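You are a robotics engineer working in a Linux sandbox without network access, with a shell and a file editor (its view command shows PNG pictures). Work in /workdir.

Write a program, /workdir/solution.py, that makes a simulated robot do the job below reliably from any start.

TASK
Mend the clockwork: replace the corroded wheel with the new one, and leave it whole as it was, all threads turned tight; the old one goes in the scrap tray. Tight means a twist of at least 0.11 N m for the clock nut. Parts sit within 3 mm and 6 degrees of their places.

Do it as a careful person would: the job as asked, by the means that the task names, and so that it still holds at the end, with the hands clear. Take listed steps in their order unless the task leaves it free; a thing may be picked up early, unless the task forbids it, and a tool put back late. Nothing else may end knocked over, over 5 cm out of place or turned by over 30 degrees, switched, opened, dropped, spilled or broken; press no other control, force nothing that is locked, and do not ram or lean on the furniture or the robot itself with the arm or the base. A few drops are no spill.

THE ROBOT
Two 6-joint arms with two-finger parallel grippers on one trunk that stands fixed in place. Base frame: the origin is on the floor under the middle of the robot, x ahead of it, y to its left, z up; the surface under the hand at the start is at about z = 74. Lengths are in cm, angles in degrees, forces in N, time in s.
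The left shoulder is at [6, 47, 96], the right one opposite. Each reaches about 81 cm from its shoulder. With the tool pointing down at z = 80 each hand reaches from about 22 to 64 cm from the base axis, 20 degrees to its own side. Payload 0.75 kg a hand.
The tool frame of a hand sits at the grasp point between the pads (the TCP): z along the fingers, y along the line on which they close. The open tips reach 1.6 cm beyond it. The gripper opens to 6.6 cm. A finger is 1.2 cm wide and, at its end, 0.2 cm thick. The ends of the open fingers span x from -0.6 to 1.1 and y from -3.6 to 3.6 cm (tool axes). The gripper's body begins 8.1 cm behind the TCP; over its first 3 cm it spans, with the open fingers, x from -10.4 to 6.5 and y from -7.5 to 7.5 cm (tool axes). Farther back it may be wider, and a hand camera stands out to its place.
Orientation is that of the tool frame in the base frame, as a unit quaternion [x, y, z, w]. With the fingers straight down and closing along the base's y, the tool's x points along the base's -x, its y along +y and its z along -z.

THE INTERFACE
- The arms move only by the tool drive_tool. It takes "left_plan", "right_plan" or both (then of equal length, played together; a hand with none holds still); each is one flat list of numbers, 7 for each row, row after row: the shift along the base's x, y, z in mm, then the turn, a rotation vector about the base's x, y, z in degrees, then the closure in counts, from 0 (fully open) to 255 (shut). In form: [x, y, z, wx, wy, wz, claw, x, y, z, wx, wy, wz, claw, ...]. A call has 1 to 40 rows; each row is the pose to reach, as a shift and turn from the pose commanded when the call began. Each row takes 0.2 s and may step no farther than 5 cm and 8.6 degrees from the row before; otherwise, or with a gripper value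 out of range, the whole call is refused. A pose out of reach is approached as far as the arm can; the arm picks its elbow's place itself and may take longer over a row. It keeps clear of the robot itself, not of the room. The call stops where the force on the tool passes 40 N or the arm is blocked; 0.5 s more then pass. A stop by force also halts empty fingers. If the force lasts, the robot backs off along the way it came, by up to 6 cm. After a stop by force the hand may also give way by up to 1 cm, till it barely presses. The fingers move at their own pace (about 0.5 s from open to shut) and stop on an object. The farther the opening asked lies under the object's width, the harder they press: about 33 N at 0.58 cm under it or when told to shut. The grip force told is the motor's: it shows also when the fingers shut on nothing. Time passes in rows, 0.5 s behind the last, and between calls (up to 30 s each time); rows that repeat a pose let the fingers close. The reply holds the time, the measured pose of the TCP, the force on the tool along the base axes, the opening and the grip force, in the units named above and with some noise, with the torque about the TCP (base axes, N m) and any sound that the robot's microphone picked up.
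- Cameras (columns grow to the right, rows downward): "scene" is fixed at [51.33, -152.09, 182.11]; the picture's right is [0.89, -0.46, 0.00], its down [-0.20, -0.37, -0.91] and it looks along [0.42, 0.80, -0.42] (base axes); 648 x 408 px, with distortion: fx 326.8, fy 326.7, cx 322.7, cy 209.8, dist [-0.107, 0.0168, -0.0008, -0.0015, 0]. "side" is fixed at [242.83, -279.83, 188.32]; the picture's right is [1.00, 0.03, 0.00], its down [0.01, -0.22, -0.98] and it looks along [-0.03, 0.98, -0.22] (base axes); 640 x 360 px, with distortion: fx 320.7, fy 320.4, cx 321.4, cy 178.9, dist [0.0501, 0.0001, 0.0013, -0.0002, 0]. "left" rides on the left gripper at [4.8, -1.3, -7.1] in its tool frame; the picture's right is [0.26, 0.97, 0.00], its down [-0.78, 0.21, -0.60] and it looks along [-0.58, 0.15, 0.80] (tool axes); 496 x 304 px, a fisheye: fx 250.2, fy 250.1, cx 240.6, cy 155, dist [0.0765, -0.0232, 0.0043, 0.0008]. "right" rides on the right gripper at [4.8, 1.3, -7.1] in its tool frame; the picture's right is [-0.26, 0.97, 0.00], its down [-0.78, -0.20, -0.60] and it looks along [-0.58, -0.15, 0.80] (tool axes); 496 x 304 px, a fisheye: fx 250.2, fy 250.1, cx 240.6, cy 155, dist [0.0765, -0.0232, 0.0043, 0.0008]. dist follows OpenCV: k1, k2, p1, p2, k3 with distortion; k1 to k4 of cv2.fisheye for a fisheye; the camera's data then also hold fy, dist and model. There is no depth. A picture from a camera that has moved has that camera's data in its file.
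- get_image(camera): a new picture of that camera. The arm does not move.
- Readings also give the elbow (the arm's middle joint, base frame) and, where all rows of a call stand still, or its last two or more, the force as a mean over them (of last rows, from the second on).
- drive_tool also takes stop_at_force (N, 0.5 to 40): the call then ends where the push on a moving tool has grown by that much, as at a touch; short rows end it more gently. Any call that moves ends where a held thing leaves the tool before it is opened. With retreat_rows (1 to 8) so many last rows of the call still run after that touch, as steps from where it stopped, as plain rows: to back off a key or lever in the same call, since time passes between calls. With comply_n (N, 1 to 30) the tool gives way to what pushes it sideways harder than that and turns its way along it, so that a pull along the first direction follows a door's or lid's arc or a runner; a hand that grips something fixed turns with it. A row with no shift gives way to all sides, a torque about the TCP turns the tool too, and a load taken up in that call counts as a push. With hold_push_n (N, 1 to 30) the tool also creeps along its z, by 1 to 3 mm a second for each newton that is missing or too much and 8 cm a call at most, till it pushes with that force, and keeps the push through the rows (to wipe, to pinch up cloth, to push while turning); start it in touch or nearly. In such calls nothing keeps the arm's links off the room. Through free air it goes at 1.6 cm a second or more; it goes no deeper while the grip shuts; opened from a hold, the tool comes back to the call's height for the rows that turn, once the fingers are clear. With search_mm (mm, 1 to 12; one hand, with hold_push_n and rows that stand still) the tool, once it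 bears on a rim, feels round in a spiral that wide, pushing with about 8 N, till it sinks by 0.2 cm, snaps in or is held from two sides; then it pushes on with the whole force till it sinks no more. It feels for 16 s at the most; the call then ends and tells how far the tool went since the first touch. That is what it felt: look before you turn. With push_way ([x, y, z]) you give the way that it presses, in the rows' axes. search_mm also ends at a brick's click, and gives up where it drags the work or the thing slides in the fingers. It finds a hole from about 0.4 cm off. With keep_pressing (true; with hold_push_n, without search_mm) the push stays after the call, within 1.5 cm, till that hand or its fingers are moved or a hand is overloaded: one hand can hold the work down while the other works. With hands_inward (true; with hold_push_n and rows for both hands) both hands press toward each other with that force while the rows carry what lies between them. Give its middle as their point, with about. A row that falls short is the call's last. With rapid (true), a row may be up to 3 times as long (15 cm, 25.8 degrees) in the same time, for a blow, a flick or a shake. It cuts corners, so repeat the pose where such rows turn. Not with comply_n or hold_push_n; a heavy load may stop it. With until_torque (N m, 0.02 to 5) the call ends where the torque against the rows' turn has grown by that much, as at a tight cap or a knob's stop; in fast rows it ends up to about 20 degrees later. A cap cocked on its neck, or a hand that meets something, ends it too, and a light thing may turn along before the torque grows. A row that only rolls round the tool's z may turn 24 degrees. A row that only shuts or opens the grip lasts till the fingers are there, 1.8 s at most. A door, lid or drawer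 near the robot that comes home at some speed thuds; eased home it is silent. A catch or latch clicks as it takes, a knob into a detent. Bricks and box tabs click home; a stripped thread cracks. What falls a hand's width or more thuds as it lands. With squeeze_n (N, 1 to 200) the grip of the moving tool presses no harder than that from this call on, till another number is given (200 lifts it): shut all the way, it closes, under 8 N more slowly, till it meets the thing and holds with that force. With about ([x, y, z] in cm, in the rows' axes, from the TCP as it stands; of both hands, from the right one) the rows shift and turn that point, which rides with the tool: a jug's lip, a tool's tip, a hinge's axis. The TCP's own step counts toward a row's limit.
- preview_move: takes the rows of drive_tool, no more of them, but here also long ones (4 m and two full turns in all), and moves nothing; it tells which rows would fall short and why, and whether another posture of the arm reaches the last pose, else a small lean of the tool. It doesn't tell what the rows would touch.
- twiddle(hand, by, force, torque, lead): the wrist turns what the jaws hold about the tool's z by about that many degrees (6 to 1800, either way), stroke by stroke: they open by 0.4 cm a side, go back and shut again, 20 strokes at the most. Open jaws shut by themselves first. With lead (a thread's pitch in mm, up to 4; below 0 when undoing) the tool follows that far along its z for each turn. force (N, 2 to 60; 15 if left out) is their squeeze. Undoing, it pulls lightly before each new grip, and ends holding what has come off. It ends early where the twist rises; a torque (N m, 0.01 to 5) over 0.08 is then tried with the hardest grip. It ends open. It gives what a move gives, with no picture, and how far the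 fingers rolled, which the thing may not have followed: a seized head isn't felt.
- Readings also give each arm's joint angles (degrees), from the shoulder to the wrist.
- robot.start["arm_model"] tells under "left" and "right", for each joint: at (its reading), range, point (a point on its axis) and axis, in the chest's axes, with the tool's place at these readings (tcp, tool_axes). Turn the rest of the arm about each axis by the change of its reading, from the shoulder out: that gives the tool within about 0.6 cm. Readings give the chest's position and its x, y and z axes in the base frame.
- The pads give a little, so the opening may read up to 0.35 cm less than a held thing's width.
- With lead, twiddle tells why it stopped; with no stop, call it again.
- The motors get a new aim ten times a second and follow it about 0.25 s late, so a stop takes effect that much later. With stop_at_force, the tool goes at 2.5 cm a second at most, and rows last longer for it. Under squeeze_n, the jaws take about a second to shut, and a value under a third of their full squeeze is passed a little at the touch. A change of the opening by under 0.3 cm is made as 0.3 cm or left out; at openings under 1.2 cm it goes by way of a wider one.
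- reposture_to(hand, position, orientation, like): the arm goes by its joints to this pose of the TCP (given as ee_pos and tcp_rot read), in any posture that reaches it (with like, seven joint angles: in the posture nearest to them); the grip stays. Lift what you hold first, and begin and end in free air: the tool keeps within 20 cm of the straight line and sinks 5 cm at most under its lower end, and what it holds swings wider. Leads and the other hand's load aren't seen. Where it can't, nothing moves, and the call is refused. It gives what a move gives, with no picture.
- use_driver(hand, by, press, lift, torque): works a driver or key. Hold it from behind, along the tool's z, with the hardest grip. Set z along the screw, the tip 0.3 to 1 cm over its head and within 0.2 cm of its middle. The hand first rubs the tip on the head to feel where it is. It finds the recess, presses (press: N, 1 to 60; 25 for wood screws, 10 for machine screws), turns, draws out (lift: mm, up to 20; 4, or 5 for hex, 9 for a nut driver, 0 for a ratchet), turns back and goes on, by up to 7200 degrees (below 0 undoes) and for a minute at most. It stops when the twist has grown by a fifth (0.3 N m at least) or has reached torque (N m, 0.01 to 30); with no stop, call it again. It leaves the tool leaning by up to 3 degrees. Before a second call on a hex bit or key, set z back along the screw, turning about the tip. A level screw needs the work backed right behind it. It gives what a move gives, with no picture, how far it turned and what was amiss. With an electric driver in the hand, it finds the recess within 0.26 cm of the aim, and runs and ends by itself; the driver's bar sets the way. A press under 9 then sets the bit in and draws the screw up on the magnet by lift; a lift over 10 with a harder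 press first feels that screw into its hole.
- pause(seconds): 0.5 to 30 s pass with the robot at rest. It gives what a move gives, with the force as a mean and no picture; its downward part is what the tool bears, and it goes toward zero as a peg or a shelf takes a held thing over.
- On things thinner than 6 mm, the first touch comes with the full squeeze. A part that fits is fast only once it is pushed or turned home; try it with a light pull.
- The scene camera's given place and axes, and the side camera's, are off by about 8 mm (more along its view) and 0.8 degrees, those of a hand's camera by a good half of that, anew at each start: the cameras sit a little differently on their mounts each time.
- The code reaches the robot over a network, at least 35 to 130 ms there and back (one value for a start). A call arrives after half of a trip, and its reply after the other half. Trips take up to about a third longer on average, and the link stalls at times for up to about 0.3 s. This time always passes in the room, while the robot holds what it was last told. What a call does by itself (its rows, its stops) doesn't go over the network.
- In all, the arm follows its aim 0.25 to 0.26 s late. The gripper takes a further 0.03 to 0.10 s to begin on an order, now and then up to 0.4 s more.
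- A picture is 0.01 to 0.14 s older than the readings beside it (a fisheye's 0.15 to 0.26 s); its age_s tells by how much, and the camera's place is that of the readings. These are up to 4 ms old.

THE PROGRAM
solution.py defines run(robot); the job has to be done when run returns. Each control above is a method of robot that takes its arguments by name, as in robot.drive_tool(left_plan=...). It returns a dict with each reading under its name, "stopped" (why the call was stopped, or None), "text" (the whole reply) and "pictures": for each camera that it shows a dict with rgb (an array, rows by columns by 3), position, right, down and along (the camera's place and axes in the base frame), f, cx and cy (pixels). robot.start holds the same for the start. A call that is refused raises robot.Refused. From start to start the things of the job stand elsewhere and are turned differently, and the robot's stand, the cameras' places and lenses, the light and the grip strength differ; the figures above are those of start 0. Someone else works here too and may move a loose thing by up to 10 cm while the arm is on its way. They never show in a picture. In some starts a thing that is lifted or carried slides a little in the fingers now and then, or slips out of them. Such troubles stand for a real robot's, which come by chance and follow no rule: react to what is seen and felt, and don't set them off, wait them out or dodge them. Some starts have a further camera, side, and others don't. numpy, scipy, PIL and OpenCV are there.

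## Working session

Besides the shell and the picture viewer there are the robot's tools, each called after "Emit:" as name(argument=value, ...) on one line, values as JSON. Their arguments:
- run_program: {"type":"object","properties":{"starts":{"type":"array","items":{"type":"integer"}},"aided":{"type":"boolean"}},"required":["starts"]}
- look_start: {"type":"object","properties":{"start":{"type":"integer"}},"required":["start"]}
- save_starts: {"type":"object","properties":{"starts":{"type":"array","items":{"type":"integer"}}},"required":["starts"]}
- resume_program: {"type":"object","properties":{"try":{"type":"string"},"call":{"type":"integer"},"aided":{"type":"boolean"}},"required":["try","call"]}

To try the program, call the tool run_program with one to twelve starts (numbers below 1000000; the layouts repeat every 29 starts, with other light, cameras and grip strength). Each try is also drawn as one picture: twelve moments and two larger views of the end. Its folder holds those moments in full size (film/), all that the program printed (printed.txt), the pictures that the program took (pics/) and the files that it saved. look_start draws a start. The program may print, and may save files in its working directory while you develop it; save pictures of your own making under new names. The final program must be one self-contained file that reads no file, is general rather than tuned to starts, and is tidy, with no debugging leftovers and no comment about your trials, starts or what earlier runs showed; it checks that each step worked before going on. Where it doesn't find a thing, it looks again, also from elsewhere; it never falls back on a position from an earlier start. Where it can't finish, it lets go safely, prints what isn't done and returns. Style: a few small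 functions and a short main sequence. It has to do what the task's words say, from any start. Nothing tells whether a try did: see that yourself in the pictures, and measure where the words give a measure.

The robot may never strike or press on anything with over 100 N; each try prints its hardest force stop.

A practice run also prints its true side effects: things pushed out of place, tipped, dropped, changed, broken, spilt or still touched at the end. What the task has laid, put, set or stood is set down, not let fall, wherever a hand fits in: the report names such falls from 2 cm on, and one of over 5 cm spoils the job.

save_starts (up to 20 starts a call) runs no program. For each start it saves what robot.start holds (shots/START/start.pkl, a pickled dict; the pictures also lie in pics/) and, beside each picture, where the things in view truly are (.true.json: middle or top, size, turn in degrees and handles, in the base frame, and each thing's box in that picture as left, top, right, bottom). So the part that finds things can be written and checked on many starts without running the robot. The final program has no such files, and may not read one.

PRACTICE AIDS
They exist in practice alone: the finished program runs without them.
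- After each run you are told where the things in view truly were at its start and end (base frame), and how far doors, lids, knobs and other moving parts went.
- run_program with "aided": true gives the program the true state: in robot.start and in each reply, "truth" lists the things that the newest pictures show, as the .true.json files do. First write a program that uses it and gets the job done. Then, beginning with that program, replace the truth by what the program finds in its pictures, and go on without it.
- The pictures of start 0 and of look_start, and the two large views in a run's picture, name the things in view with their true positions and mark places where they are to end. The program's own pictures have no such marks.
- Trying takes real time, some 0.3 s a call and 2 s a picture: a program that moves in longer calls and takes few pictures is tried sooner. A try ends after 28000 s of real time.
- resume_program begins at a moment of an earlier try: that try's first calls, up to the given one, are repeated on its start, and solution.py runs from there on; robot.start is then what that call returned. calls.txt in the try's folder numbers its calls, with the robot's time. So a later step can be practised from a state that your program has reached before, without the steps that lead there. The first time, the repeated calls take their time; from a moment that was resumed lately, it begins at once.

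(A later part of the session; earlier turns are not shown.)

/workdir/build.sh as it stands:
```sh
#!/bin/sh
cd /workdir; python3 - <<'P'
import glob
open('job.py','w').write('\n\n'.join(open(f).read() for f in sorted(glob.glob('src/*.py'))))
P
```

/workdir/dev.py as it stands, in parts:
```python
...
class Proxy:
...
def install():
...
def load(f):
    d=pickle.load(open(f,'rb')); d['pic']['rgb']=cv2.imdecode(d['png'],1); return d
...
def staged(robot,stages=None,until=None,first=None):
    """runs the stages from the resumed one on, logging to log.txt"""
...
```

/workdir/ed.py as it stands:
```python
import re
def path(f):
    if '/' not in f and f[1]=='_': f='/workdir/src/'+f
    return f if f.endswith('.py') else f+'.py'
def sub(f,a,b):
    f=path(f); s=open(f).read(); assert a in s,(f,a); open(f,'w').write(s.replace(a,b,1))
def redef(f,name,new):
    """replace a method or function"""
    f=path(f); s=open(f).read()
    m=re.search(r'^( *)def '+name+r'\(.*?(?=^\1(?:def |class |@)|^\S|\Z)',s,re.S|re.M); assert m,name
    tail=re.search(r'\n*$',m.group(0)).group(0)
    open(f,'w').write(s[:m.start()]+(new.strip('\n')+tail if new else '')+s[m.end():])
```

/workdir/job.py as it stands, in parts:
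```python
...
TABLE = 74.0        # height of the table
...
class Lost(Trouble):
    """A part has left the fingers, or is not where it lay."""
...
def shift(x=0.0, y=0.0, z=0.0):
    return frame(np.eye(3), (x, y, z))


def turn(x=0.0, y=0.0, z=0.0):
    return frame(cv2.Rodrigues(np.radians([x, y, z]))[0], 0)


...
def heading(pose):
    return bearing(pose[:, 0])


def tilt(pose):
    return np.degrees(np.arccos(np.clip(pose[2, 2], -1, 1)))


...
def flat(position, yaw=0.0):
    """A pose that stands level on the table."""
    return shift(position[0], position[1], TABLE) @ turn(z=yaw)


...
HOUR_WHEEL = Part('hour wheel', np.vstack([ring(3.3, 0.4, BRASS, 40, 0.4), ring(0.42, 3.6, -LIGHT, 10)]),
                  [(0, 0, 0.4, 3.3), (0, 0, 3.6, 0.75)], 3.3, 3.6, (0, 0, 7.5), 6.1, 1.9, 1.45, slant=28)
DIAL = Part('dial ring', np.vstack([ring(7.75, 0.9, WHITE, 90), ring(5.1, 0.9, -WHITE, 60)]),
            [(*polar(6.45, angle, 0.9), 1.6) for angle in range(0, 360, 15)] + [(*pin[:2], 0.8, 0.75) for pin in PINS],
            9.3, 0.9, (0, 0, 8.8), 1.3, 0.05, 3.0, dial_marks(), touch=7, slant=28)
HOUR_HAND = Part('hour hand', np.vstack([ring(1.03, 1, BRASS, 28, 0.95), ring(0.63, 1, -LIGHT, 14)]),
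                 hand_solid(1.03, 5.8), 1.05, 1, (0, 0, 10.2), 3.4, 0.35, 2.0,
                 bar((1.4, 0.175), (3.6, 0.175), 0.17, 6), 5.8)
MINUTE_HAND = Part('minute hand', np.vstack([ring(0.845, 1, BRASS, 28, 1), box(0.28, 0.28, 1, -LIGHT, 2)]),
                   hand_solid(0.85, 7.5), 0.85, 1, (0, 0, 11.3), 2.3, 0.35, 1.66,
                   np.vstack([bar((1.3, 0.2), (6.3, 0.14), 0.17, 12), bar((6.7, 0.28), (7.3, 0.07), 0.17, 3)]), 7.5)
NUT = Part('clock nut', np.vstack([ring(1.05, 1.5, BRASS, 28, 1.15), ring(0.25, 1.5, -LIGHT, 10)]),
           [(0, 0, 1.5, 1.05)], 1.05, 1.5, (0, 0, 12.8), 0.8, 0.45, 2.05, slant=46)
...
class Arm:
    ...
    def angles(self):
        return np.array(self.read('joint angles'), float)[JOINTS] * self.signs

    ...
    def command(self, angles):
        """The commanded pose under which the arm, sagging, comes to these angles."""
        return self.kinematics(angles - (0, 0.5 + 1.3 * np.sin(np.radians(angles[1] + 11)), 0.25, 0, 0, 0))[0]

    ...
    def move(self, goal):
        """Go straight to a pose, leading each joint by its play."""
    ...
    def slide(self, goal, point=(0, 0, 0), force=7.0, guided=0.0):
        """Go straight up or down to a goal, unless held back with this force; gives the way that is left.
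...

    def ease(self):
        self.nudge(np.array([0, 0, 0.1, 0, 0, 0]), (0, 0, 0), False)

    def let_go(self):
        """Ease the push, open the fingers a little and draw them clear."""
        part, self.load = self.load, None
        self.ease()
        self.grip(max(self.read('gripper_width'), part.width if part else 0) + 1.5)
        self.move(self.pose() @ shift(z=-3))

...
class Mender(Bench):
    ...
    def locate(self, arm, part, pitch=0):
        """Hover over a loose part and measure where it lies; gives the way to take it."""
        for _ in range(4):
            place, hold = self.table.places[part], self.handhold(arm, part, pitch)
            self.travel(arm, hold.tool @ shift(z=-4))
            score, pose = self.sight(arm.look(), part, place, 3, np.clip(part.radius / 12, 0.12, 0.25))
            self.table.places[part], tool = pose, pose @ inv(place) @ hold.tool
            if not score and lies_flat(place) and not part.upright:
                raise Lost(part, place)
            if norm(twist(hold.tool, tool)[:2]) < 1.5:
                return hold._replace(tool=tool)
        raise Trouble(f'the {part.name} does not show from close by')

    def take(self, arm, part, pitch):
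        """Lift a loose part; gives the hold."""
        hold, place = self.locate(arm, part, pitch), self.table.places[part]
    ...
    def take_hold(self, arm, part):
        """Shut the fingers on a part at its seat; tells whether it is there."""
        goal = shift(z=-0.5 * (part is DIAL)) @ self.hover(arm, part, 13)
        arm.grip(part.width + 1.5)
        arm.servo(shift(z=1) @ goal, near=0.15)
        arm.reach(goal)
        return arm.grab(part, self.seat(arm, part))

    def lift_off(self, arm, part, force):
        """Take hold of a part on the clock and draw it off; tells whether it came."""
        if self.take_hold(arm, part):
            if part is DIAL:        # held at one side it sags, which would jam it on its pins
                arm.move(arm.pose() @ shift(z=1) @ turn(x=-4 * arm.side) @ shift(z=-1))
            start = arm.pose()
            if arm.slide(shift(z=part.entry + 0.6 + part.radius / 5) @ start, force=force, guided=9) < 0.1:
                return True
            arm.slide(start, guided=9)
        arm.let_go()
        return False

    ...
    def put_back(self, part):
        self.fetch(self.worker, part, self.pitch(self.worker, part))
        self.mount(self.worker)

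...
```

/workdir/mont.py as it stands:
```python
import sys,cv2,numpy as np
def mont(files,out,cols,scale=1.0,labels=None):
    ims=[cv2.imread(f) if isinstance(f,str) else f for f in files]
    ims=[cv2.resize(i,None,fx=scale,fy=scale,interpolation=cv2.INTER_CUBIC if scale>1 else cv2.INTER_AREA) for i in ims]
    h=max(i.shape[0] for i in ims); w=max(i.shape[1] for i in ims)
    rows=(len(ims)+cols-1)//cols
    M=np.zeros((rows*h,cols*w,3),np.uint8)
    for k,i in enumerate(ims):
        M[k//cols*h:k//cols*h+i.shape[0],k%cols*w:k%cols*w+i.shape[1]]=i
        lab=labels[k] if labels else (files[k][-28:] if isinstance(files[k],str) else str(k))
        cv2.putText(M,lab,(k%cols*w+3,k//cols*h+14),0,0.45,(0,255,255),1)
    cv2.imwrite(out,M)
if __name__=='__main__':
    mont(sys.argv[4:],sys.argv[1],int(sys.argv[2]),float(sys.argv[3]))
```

View /workdir/v/m1.png

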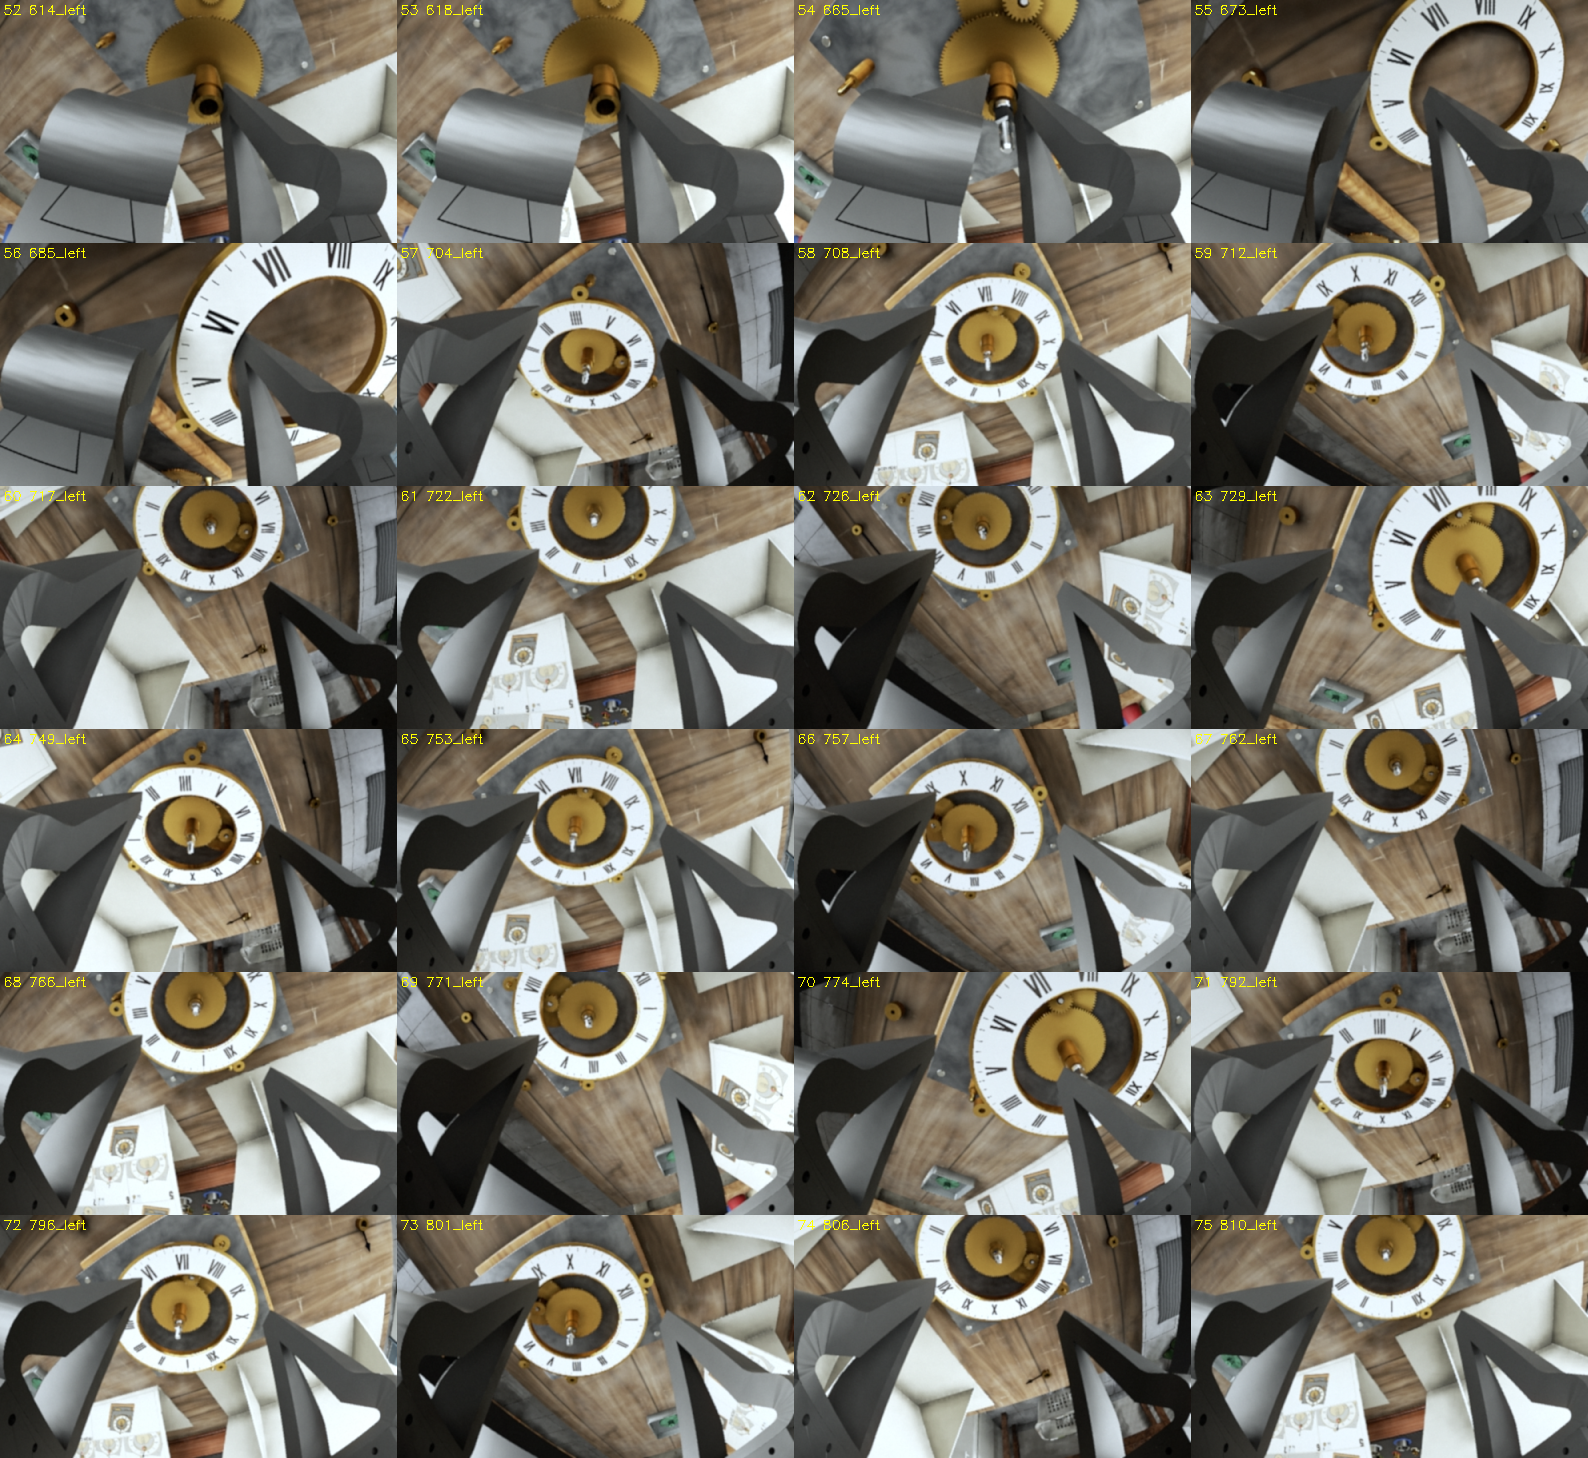

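```bash
cd /workdir; sed -n 630,700p runs/069_start139/calls.txt | tr '\n' ';'; cat > x8.py <<'E'
import sys; sys.path.insert(0,'/workdir')
from dev import *
def run(robot): staged(robot,until='fit_wheel')
E
cp x8.py solution.py
```

```text
630 743.2 s drive_tool;631 744.6 s drive_tool;632 746.0 s drive_tool;633 746.1 s get_image;634 747.5 s drive_tool;635 748.9 s drive_tool;636 750.1 s drive_tool;637 751.5 s drive_tool;638 753.0 s drive_tool;639 754.4 s drive_tool;640 755.8 s drive_tool;641 757.0 s drive_tool;642 758.1 s drive_tool;643 759.9 s drive_tool;644 760.7 s drive_tool;645 762.1 s drive_tool;646 763.3 s drive_tool;647 764.5 s drive_tool;648 769.1 s drive_tool;649 770.3 s drive_tool;650 771.9 s drive_tool;651 771.9 s get_image;652 775.8 s drive_tool;653 777.0 s drive_tool;654 778.1 s drive_tool;655 778.2 s get_image;656 781.8 s drive_tool;657 783.0 s drive_tool;658 784.2 s drive_tool;659 784.2 s get_image;660 800.7 s drive_tool;661 802.0 s drive_tool;662 803.2 s drive_tool;663 804.4 s drive_tool;664 804.5 s get_image;665 808.1 s drive_tool;666 809.3 s drive_tool;667 810.5 s drive_tool;668 810.6 s get_image;669 814.4 s drive_tool;670 815.6 s drive_tool;671 816.8 s drive_tool;672 816.8 s get_image;673 829.6 s drive_tool;674 831.0 s drive_tool;675 831.1 s get_image;676 832.6 s drive_tool;677 833.8 s drive_tool;678 834.6 s drive_tool;679 835.4 s drive_tool;680 836.2 s drive_tool;681 837.1 s drive_tool;682 837.9 s drive_tool;683 838.7 s drive_tool;684 840.1 s drive_tool;685 841.5 s drive_tool;686 842.8 s drive_tool;687 843.5 s drive_tool;688 844.9 s drive_tool;689 846.1 s drive_tool;690 847.4 s drive_tool;691 852.0 s drive_tool;692 853.1 s drive_tool;693 854.7 s drive_tool;694 854.8 s get_image;695 858.6 s drive_tool;696 859.8 s drive_tool;697 861.0 s drive_tool;698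 861.0 s get_image;699 864.7 s drive_tool;700 865.9 s drive_tool;
```

Emit:
run_program(starts=[139], aided=true)

```text
start 139: the program ran to its end; ended at 660 s after 541 calls; force stops 0; side effects: none; picture: runs/070_start139/film.png
truly, at the start (base frame, cm): clock movement middle [48.2, 9.3, 80.8], turned -85.0 degrees; hour wheel middle [48.2, 9.3, 83.3], turned -85.0 degrees; new wheel middle [54.4, 33.5, 74.9], turned -20.0 degrees; dial ring middle [48.8, 9.4, 83.2], turned -85.0 degrees; minute hand middle [51.4, 9.6, 85.8], turned -85.0 degrees; hour hand middle [50.5, 9.5, 84.7], turned -85.0 degrees; clock nut middle [48.2, 9.3, 87.1], turned -85.0 degrees; corroded wheel middle [44.9, 12.0, 81.7], turned -85.0 degrees; scrap tray top [52.0, -36.0, 74.4], turned -90.0 degrees
truly, at the end (base frame, cm): clock movement middle [48.2, 9.3, 80.8], turned -85.0 degrees; hour wheel middle [39.2, 31.9, 75.8], turned -73.0 degrees; new wheel middle [45.0, 12.0, 81.7], turned -150.0 degrees; dial ring middle [39.8, 32.6, 74.4], turned -47.0 degrees; minute hand middle [30.1, 18.0, 74.5], turned 179.0 degrees; hour hand middle [30.1, 6.1, 74.5], turned 180.0 degrees; clock nut middle [51.2, 26.1, 74.7], turned 93.0 degrees; corroded wheel middle [52.3, -36.1, 75.3], turned -75.0 degrees; scrap tray top [52.0, -36.0, 74.4], turned -90.0 degrees; leaflet middle [74.1, 24.5, 87.3], turned 90.0 degrees; scrap tray middle [52.0, -36.0, 75.2], turned -90.0 degrees
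done fit_wheel  lost [] calls 541 pics 47 real 680
```

```bash
cd /workdir; cp old/solution_069.py solution.py; grep -n "STATE\|>>" runs/070_start139/log.txt | cut -c1-200; grep -n "lift_off" runs/070_start139/log.txt | grep slide | grep -v reach | cut -c1-400
```

```text
59:=== STATE measure_arms t=90.5 calls 64
77:=== STATE make_room t=117.3 calls 84
78:=== STATE strip_clock_nut t=117.3 calls 84
119:=== STATE strip_minute_hand t=264.3 calls 171
133:=== STATE strip_hour_hand t=313.2 calls 216
139:   >> drive_tool heard: pop
149:=== STATE strip_dial_ring t=369.5 calls 270
164:=== STATE strip_hour_wheel t=425.0 calls 325
176:=== STATE strip t=487.7 calls 389
209:=== STATE scrap t=607.4 calls 493
210:=== STATE fit_wheel_new_wheel t=607.4 calls 493
240:=== STATE fit_wheel t=659.7 calls 541
125:    slide lift_off<<genexpr><take_off 11 calls left 0.01 err [-0.17  0.16  0.01  0.1   0.11 -0.4 ] z/F 0.00/-2 0.59/-0 0.67/-1 1.27/-1 1.54/-0 1.59/-1 1.94/-2 2.19/-2 2.48/-1 2.69/-1 2.83/-1
140:    slide lift_off<<genexpr><take_off 19 calls left -0.29 err [-0.17  0.08 -0.29 -0.19 -0.26  0.21] z/F 0.00/-3 0.00/-8 0.62/-2 0.64/-2 0.74/-2 0.91/-2 1.42/-2 1.60/-2 1.80/-2 1.99/-2 2.09/-2 2.37/-2 2.52/-2 2.95/-2 3.03/-1 3.41/-2 3.62/-3 4.08/-3 4.49/-3
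155:    slide lift_off<<genexpr><take_off 18 calls left 0.05 err [ 0.39 -0.06  0.05 -0.72 -0.49  0.82] z/F 0.00/-3 0.00/-5 0.21/-7 0.41/-7 0.65/-8 0.80/-7 0.98/-8 1.42/-5 1.61/-5 1.89/-4 2.08/-4 2.25/-6 2.41/-5 2.76/-4 2.97/-5 3.21/-4 3.46/-5 3.71/-5
170:    slide lift_off<<genexpr><take_off 30 calls left -0.04 err [-0.25  0.27 -0.04 -0.45 -0.56  0.22] z/F 0.00/-2 0.12/-2 0.26/-2 0.44/-2 0.64/-2 0.86/-2 1.20/-2 1.42/-3 1.51/-1 1.78/-2 1.92/-3 2.22/-2 2.57/-3 2.80/-3 2.87/-3 3.05/-2 3.66/-3 4.00/-4 4.30/-2 4.31/-2 4.71/-2 5.17/-3 5.51/-3 5.72/-2 6.05/-2 6.32/-2 6.65/-2 6.68/-3 7.00/-1 7.27/-2
184:    slide lift_off<<genexpr><take_off 18 calls left -0.02 err [ 0.1  -0.09 -0.02 -1.26 -1.43  0.05] z/F 0.00/-1 0.08/-2 0.16/-2 0.37/-2 0.41/-3 0.48/-3 0.60/-3 0.70/-4 0.91/-3 1.00/-5 1.28/-4 1.55/-3 1.64/-3 1.87/-4 2.16/-3 2.45/-3 2.62/-4 2.92/-4
```

```bash
cd /workdir; python3 - <<'E'
from ed import *
sub('g_work',"""            raise Lost(part, place)
        arm.move(shift(z=4.5) @ hold.tool)
        return hold
""","""            raise Lost(part, place)
        if place[2, 3] < TABLE + 5:
            arm.move(shift(z=4.5) @ hold.tool)
        elif not arm.draw_up(11):       # on the clock it may be caught
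            raise Lost(part, place)
        return hold
""")
redef('g_work','lift_off','''    def lift_off(self, arm, part, force):
        """Take hold of a part on the clock and draw it off; tells whether it came."""
        if self.take_hold(arm, part) and arm.draw_up(force):
            return True
        arm.let_go()
        return False
''')
sub('d_arm',"""    def ease(self):
""",'''    def draw_up(self, force):
        """Lift the load off its post, unless it holds there with this force; tells whether it came."""
        part, pose = self.load, self.pose() @ self.held
        if part is DIAL:        # it jams on its pins unless it is level, and held at one side it sags
            level = shift(z=tilt(pose) / 8) @ shift(*pose[:3, 3]) @ turn(z=heading(pose))
            self.move(level @ inv(self.held) @ shift(z=1) @ turn(x=-4 * self.side) @ shift(z=-1))
        start = self.pose()
        if self.slide(shift(z=part.entry + 0.6 + part.radius / 5) @ start, force=force, guided=9) < 0.1:
            return True
        self.slide(start, guided=9)
        return False

    def ease(self):
''')
E
./build.sh; grep -n -A8 "def lift_off" job.py
cat > x9.py <<'E'
import sys; sys.path.insert(0,'/workdir')
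import dev
from dev import *
def begin(robot):
    install(); P[0]=p=Proxy(robot); B[0]=b=pickle.load(open('/workdir/runs/070_start139/state_fit_wheel.pkl','rb'))[2]
    for a in b.arms: a.robot=p; a.reply=robot.start; a.aim=a.command(a.angles()); a.claw=0
    return b,None
dev.begin=begin
def first(b):
    t=b.table; b.busy=b.worker
    t.places.update({MINUTE_HAND:flat((30.3,14.2),-89)@shift(x=-3.3),HOUR_HAND:flat((51.3,40.7),15)@shift(x=-2.3),NUT:flat((31.4,2.1))})
    t.places.pop(HOUR_WHEEL); b.fitted.add(HOUR_WHEEL); b.finished=frozenset([HOUR_WHEEL]); b.fell=(DIAL,flat((48.2,9.3))@shift(z=15))
def dial(b): b.put_back(DIAL)
def run(robot): staged(robot,stages=[('x',None)]*5+[('dial',dial)],first=first)
E
cp x9.py solution.py
```

```text
1275:    def lift_off(self, arm, part, force):
1276-        """Take hold of a part on the clock and draw it off; tells whether it came."""
1277-        if self.take_hold(arm, part) and arm.draw_up(force):
1278-            return True
1279-        arm.let_go()
1280-        return False
1281-
1282-    def take_off(self, arm, part):
1283-        forces = [11] * 8 if part is DIAL else (10, 20, 30)
```

Emit:
resume_program(try="069_start139", call=646, aided=true)

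```text
start 139: the program ran to its end; ended at 927 s after 126 calls; force stops 0; side effects: none; picture: runs/071_start139/film.png
truly, at the start (base frame, cm): clock movement middle [48.2, 9.3, 80.8], turned -85.0 degrees; hour wheel middle [48.2, 9.3, 83.3], turned -85.0 degrees; new wheel middle [54.4, 33.5, 74.9], turned -20.0 degrees; dial ring middle [48.8, 9.4, 83.2], turned -85.0 degrees; minute hand middle [51.4, 9.6, 85.8], turned -85.0 degrees; hour hand middle [50.5, 9.5, 84.7], turned -85.0 degrees; clock nut middle [48.2, 9.3, 87.1], turned -85.0 degrees; corroded wheel middle [44.9, 12.0, 81.7], turned -85.0 degrees; scrap tray top [52.0, -36.0, 74.4], turned -90.0 degrees
truly, at the end (base frame, cm): clock movement middle [48.2, 9.3, 80.8], turned -85.0 degrees; hour wheel middle [48.2, 9.3, 83.3], turned -94.0 degrees; new wheel middle [45.0, 12.0, 81.7], turned -150.0 degrees; dial ring middle [48.8, 9.4, 83.2], turned -85.0 degrees; minute hand middle [30.3, 14.2, 74.5], turned -179.0 degrees; hour hand middle [51.3, 40.7, 74.5], turned -75.0 degrees; clock nut middle [31.4, 2.1, 74.7], turned -77.0 degrees; corroded wheel middle [52.2, -36.1, 75.3], turned -74.0 degrees; scrap tray top [52.0, -36.0, 74.4], turned -90.0 degrees; scrap tray middle [52.0, -36.0, 75.2], turned -90.0 degrees; leaflet middle [74.1, 24.5, 87.3], turned 90.0 degrees
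done dial  lost ['dial ring'] calls 126 pics 12 real 184
```

```bash
cd /workdir; cp old/solution_069.py solution.py; cut -c1-330 runs/071_start139/log.txt | head -90
```

```text
=== STATE lost1_dial_ring t=767.0 calls 3
      truth clock movement [48.2, 9.3, 80.8] yaw 5 tilt 0 z [74.0, 87.6]
      truth hour wheel [48.2, 9.3, 83.3] yaw -4 tilt 0 z [81.5, 85.1]
      truth new wheel [45.0, 12.0, 81.7] yaw -60 tilt 0 z [80.8, 82.5]
      truth dial ring [49.3, 9.8, 83.6] yaw 9 tilt 6 z [82.0, 85.2]
      truth minute hand [30.3, 14.2, 74.5] yaw -89 tilt 0 z [74.0, 75.0]
      truth hour hand [51.3, 40.7, 74.5] yaw 15 tilt 0 z [74.0, 75.0]
      truth clock nut [31.4, 2.1, 74.7] yaw 13 tilt 0 z [74.0, 75.5]
      truth corroded wheel [52.2, -36.1, 75.3] yaw 16 tilt 0 z [74.4, 76.1]
      truth scrap tray [52.0, -36.0, 75.2] yaw 0 tilt 0 z [74.0, 76.4]
  [0] HUNT dial ring 0.93 [48.42  9.28 83.12] yaw 8 tilt 6 (12s) truth [49.3, 9.8, 83.6] yaw 9 tilt 6 z [82.0, 85.2]
  [3] HUNT dial ring 0.81 [48.43  9.26 83.31] yaw 8 tilt 6 (9s) truth [49.3, 9.8, 83.6] yaw 9 tilt 6 z [82.0, 85.2]
=== STATE dial_dial_ring t=819.5 calls 28
  [6] search sight<locate<take score 1.00 at [48.18  9.26 83.31] yaw 8
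  [6] fit settle<sight<locate share 1.00 at [48.36  9.27 83.1 ] yaw 8.3 tilt 5.9 moved [ 0.18  0.01 -0.21  0.15  0.07 -0.1 ]
  [6] search settle<sight<locate score 0.98 at [48.36  9.27 83.1 ] yaw 9
  [6] fit settle<sight<locate share 0.98 at [48.36  9.26 83.1 ] yaw 8.8 tilt 5.7 moved [ 0.   -0.01  0.    0.17  0.01 -0.26]
  HOLD left dial ring hits 0 cost 1.1 turned 0 usual True tilt 6
    servo take<pick<fetch 2 calls ok None err [ 0.02  0.03 -0.02  0.22  0.19 -0.2 ]
    slide reach<take<pick 6 calls left -0.12 err [ 0.   -0.06  0.12  0.2   0.22 -0.05] z/F 0.00/1 -0.16/3 -0.46/1 -0.69/2 -0.99/2 -1.25/1
    servo reach<take<pick 0 calls ok None err [ 0.   -0.06  0.12  0.2   0.22 -0.05]
    grip grab<take<pick 2.94 32.5 N at [42.29  7.38 84.56] F [-0.3, -0.2, 2.9]
    slide draw_up<take<pick 21 calls left -0.04 err [ 0.04  0.02 -0.04 -1.44 -0.97  0.64] z/F 0.00/-2 0.09/-3 0.22/-2 0.28/-3 0.36/-3 0.50/-3 0.50/-4 0.55/-5 0.69/-4 0.81/-5 0.99/-5 1.21/-5 1.44/-6 1.76/-5 1.94/-5 2.20/-4 2.58/-5 2.72/-5 2.91/-6 3.17/-5 3.57/-4
    slide put<pick<fetch 6 calls left 1.02 err [ 0.19 -0.02 -1.02 -0.29 -0.4   0.16] z/F 0.00/-2 -0.23/-2 -0.48/0 -0.69/1 -0.95/1 -0.96/11
      truth dial ring [38.5, 32.7, 74.4] yaw 43 tilt 0 z [74.0, 74.9]
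  [7] search sight<locate<take score 1.00 at [37.75 31.75 74.  ] yaw 45
  [7] fit settle<sight<locate share 1.00 at [37.9  31.91 74.06] yaw 45.0 tilt 0.1 moved [ 0.15  0.16  0.06  0.06  0.01 -0.04]
  [7] search settle<sight<locate score 0.97 at [37.9  31.91 74.06] yaw 43
  [7] fit settle<sight<locate share 0.99 at [37.9  31.9  74.06] yaw 43.3 tilt 0.1 moved [ 0.   -0.   -0.    0.07  0.   -0.11]
  HOLD left dial ring hits 0 cost 0.0 turned 0 usual True tilt 0
    servo take<pick<fetch 1 calls ok None err [-0.04 -0.03  0.19 -0.33 -0.62  0.11]
    slide take<pick<fetch 5 calls left 0.78 err [ 0.08  0.01 -0.78 -0.79 -0.71  0.11] z/F 0.00/1 -0.27/1 -0.56/2 -0.86/3 -0.87/9
    grip grab<take<pick 2.94 33.1 N at [33.94 26.58 75.48] F [-4.7, 1.4, 3.5]
      truth dial ring [38.9, 32.8, 79.0] yaw 42 tilt 2 z [78.4, 79.7]
  [8] fit settle<see_load<look share 0.98 at [38.23 32.   78.62] yaw 42.8 tilt 1.7 moved [ 0.06 -0.04 -0.02 -0.16 -0.11 -0.5 ]
  [8] search settle<see_load<look score 0.70 at [38.23 32.   78.62] yaw 42
  [8] fit settle<see_load<look share 0.94 at [38.23 31.98 78.62] yaw 42.1 tilt 1.5 moved [ 0.03 -0.04 -0.02  0.21  0.03  0.31]
    servo aim<mount<put_back 0 calls ok None err [-0.16  0.    0.2  -0.2  -0.21  0.21]
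      truth dial ring [49.1, 9.4, 89.3] yaw 4 tilt 0 z [88.8, 89.8]
  [9] fit settle<see_load<look share 1.00 at [48.26  8.93 88.73] yaw 4.6 tilt 0.5 moved [ 0.01 -0.    0.02 -0.17  0.27 -0.04]
  [9] search settle<see_load<look score 0.73 at [48.26  8.93 88.73] yaw 5
  [9] fit settle<see_load<look share 0.99 at [48.26  8.92 88.73] yaw 4.6 tilt 0.3 moved [-0.01 -0.   -0.02  0.08 -0.13 -0.09]
  [9] fit see_clock<mount<put_back share 0.86 at [47.97  8.83 73.99] yaw 4.9 tilt 0.0 moved [-0.13 -0.11 -0.01  0.01 -0.02  0.01]
  GAP dial ring [ 0.3   0.06  5.94  0.14  0.33 -0.35] HELD [ -6.33  -1.05   1.47   1.2    0.97 -81.29]
    servo aim<mount<put_back 1 calls ok None err [ 0.03  0.09 -0.04  0.49  0.2   0.01]
      truth dial ring [48.8, 9.2, 85.5] yaw 5 tilt 1 z [84.9, 86.0]
  [10] fit settle<see_load<look share 1.00 at [47.95  8.75 84.93] yaw 4.9 tilt 0.6 moved [ 0.01  0.01  0.02 -0.08  0.14  0.02]
  [10] search settle<see_load<look score 0.74 at [47.95  8.75 84.93] yaw 5
  [10] fit settle<see_load<look share 0.99 at [47.94  8.73 84.92] yaw 4.9 tilt 0.5 moved [-0.01 -0.01 -0.02  0.07 -0.17 -0.05]
  [10] fit see_clock<mount<put_back share 0.42 at [47.93  8.93 73.89] yaw 4.9 tilt 0.0 moved [-0.04  0.1  -0.11  0.   -0.   -0.01]
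  GAP dial ring [-0.03 -0.1   2.14 -0.51 -0.17 -0.04] HELD [ -6.33  -1.05   1.47   1.19   0.99 -81.26]
    servo aim<mount<put_back 1 calls ok None err [ 0.06  0.02 -0.    0.59  0.16  0.26]
    slide mount<put_back<attempt 10 calls left 0.21 err [ 0.   -0.03 -0.21  0.95  0.33  0.02] z/F 0.00/-1 -0.41/0 -0.45/1 -0.53/4 -0.90/-1 -1.17/0 -1.42/1 -1.63/2 -1.66/4 -1.66/9
      truth dial ring [48.8, 9.4, 83.3] yaw 5 tilt 0 z [82.8, 83.8]
  [11] fit settle<see_load<look share 1.00 at [47.96  8.9  82.74] yaw 5.0 tilt 0.3 moved [0.   0.01 0.04 1.13 0.1  0.09]
  [11] search settle<see_load<look score 0.71 at [47.96  8.9  82.74] yaw 5
  [11] fit settle<see_load<look share 0.97 at [47.96  8.88 82.74] yaw 5.0 tilt 0.5 moved [-0.   -0.01 -0.02  0.1  -0.14 -0.02]
  [11] fit see_clock<mount<put_back share 0.57 at [47.96  8.87 73.93] yaw 4.9 tilt 0.0 moved [-0.    0.04 -0.07  0.02  0.02 -0.02]
  GAP dial ring [-0.    0.01  0.01  0.24 -0.43  0.07] HELD [ -6.33  -1.03   1.46   0.08   0.25 -81.33]
=== STATE dial t=927.2 calls 126
```

```bash
cd /workdir; python3 - <<'E'
import glob,cv2
from mont import mont
ims=[];labs=[]
for s in 117,127:
    fs=sorted(glob.glob(f'runs/069_start{s}/pics/*.png'),key=lambda f:int(f.split('/')[-1].split('_')[0]))
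    for f in fs[-2:]: ims.append(cv2.imread(f)); labs.append(f'{s} '+f.split('/')[-1])
mont(ims,'v/m1.png',2,1.6,labs)
E
```

```text
(no output)
```

View /workdir/v/m1.png

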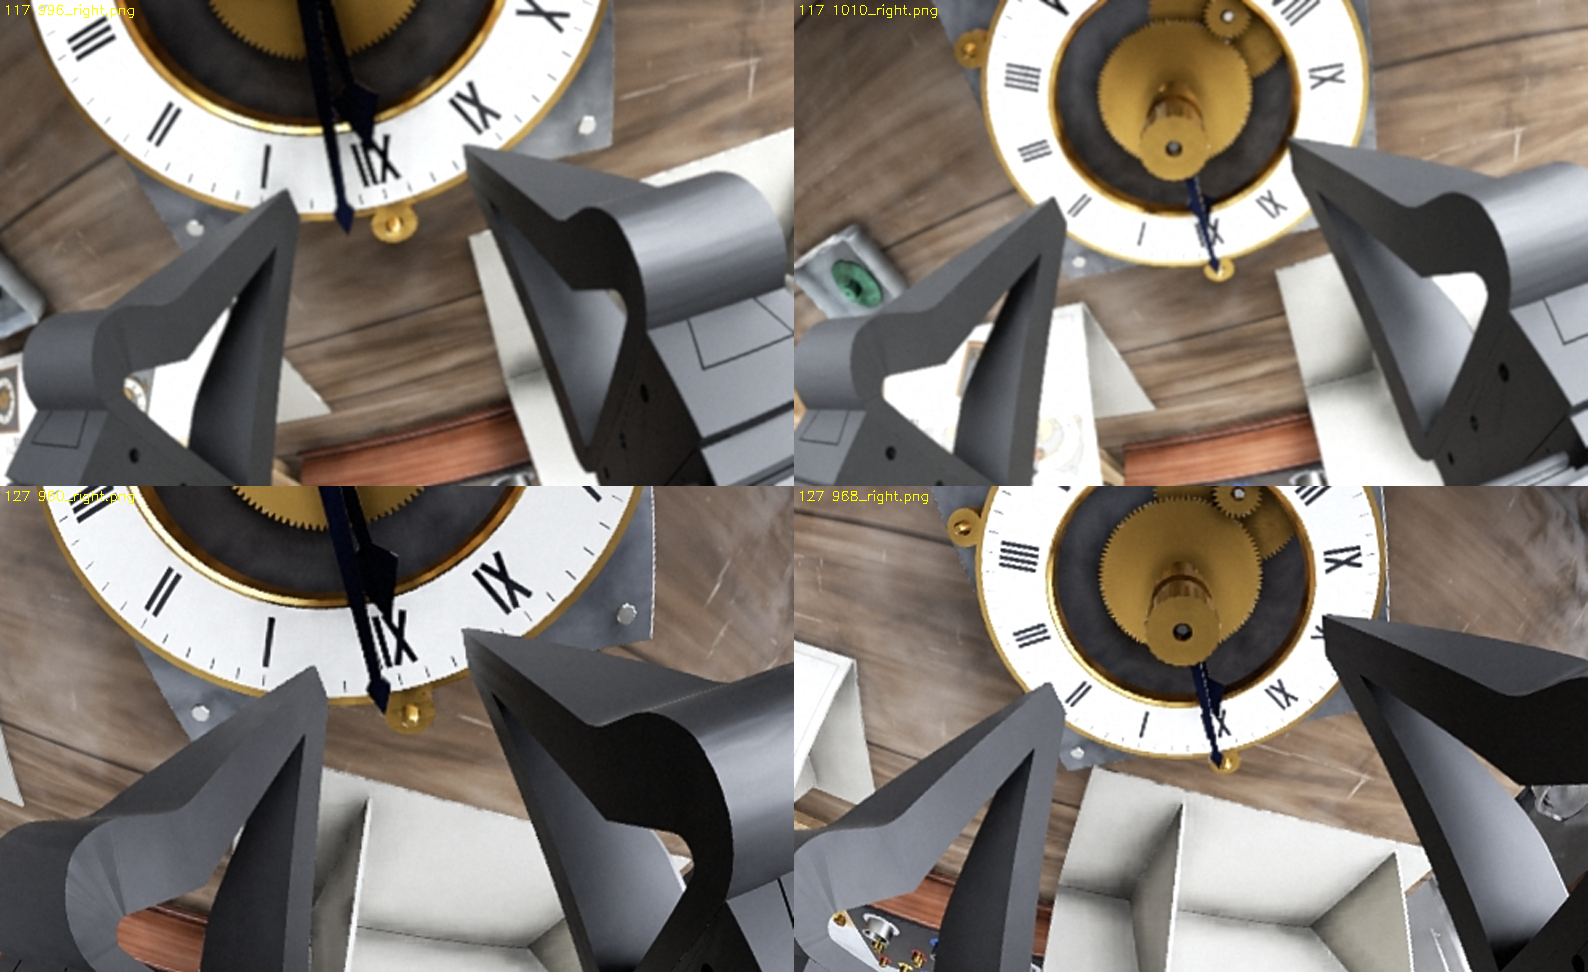

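View /workdir/runs/069_start117/film.png

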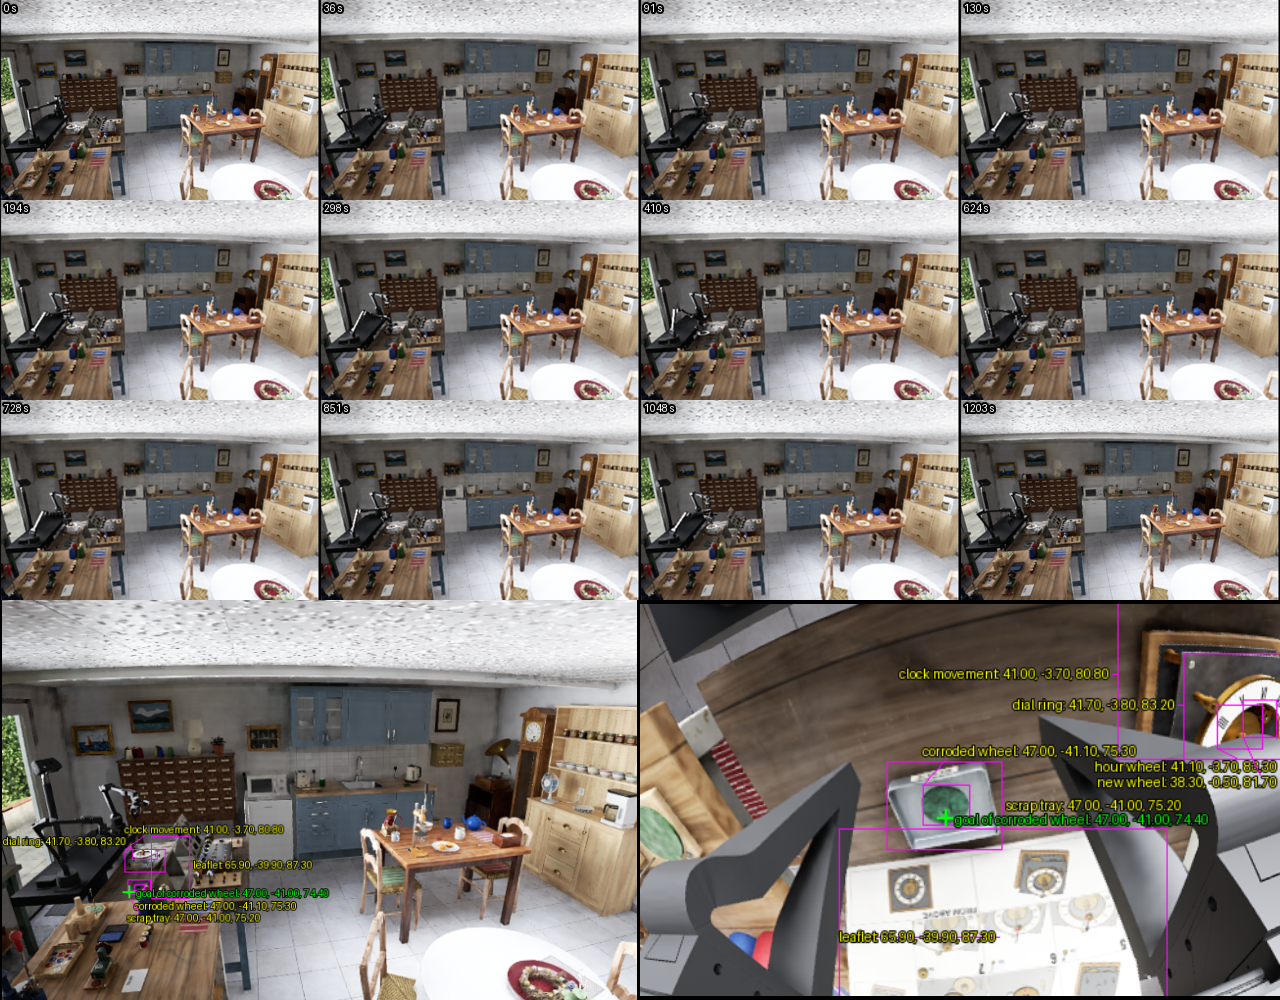

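```bash
cd /workdir; awk 'length>120' job.py | wc -l; cp job.py solution.py; cp job.py old/solution_072.py; rm -rf old/src_072; cp -r src old/src_072
```

```text
0
```

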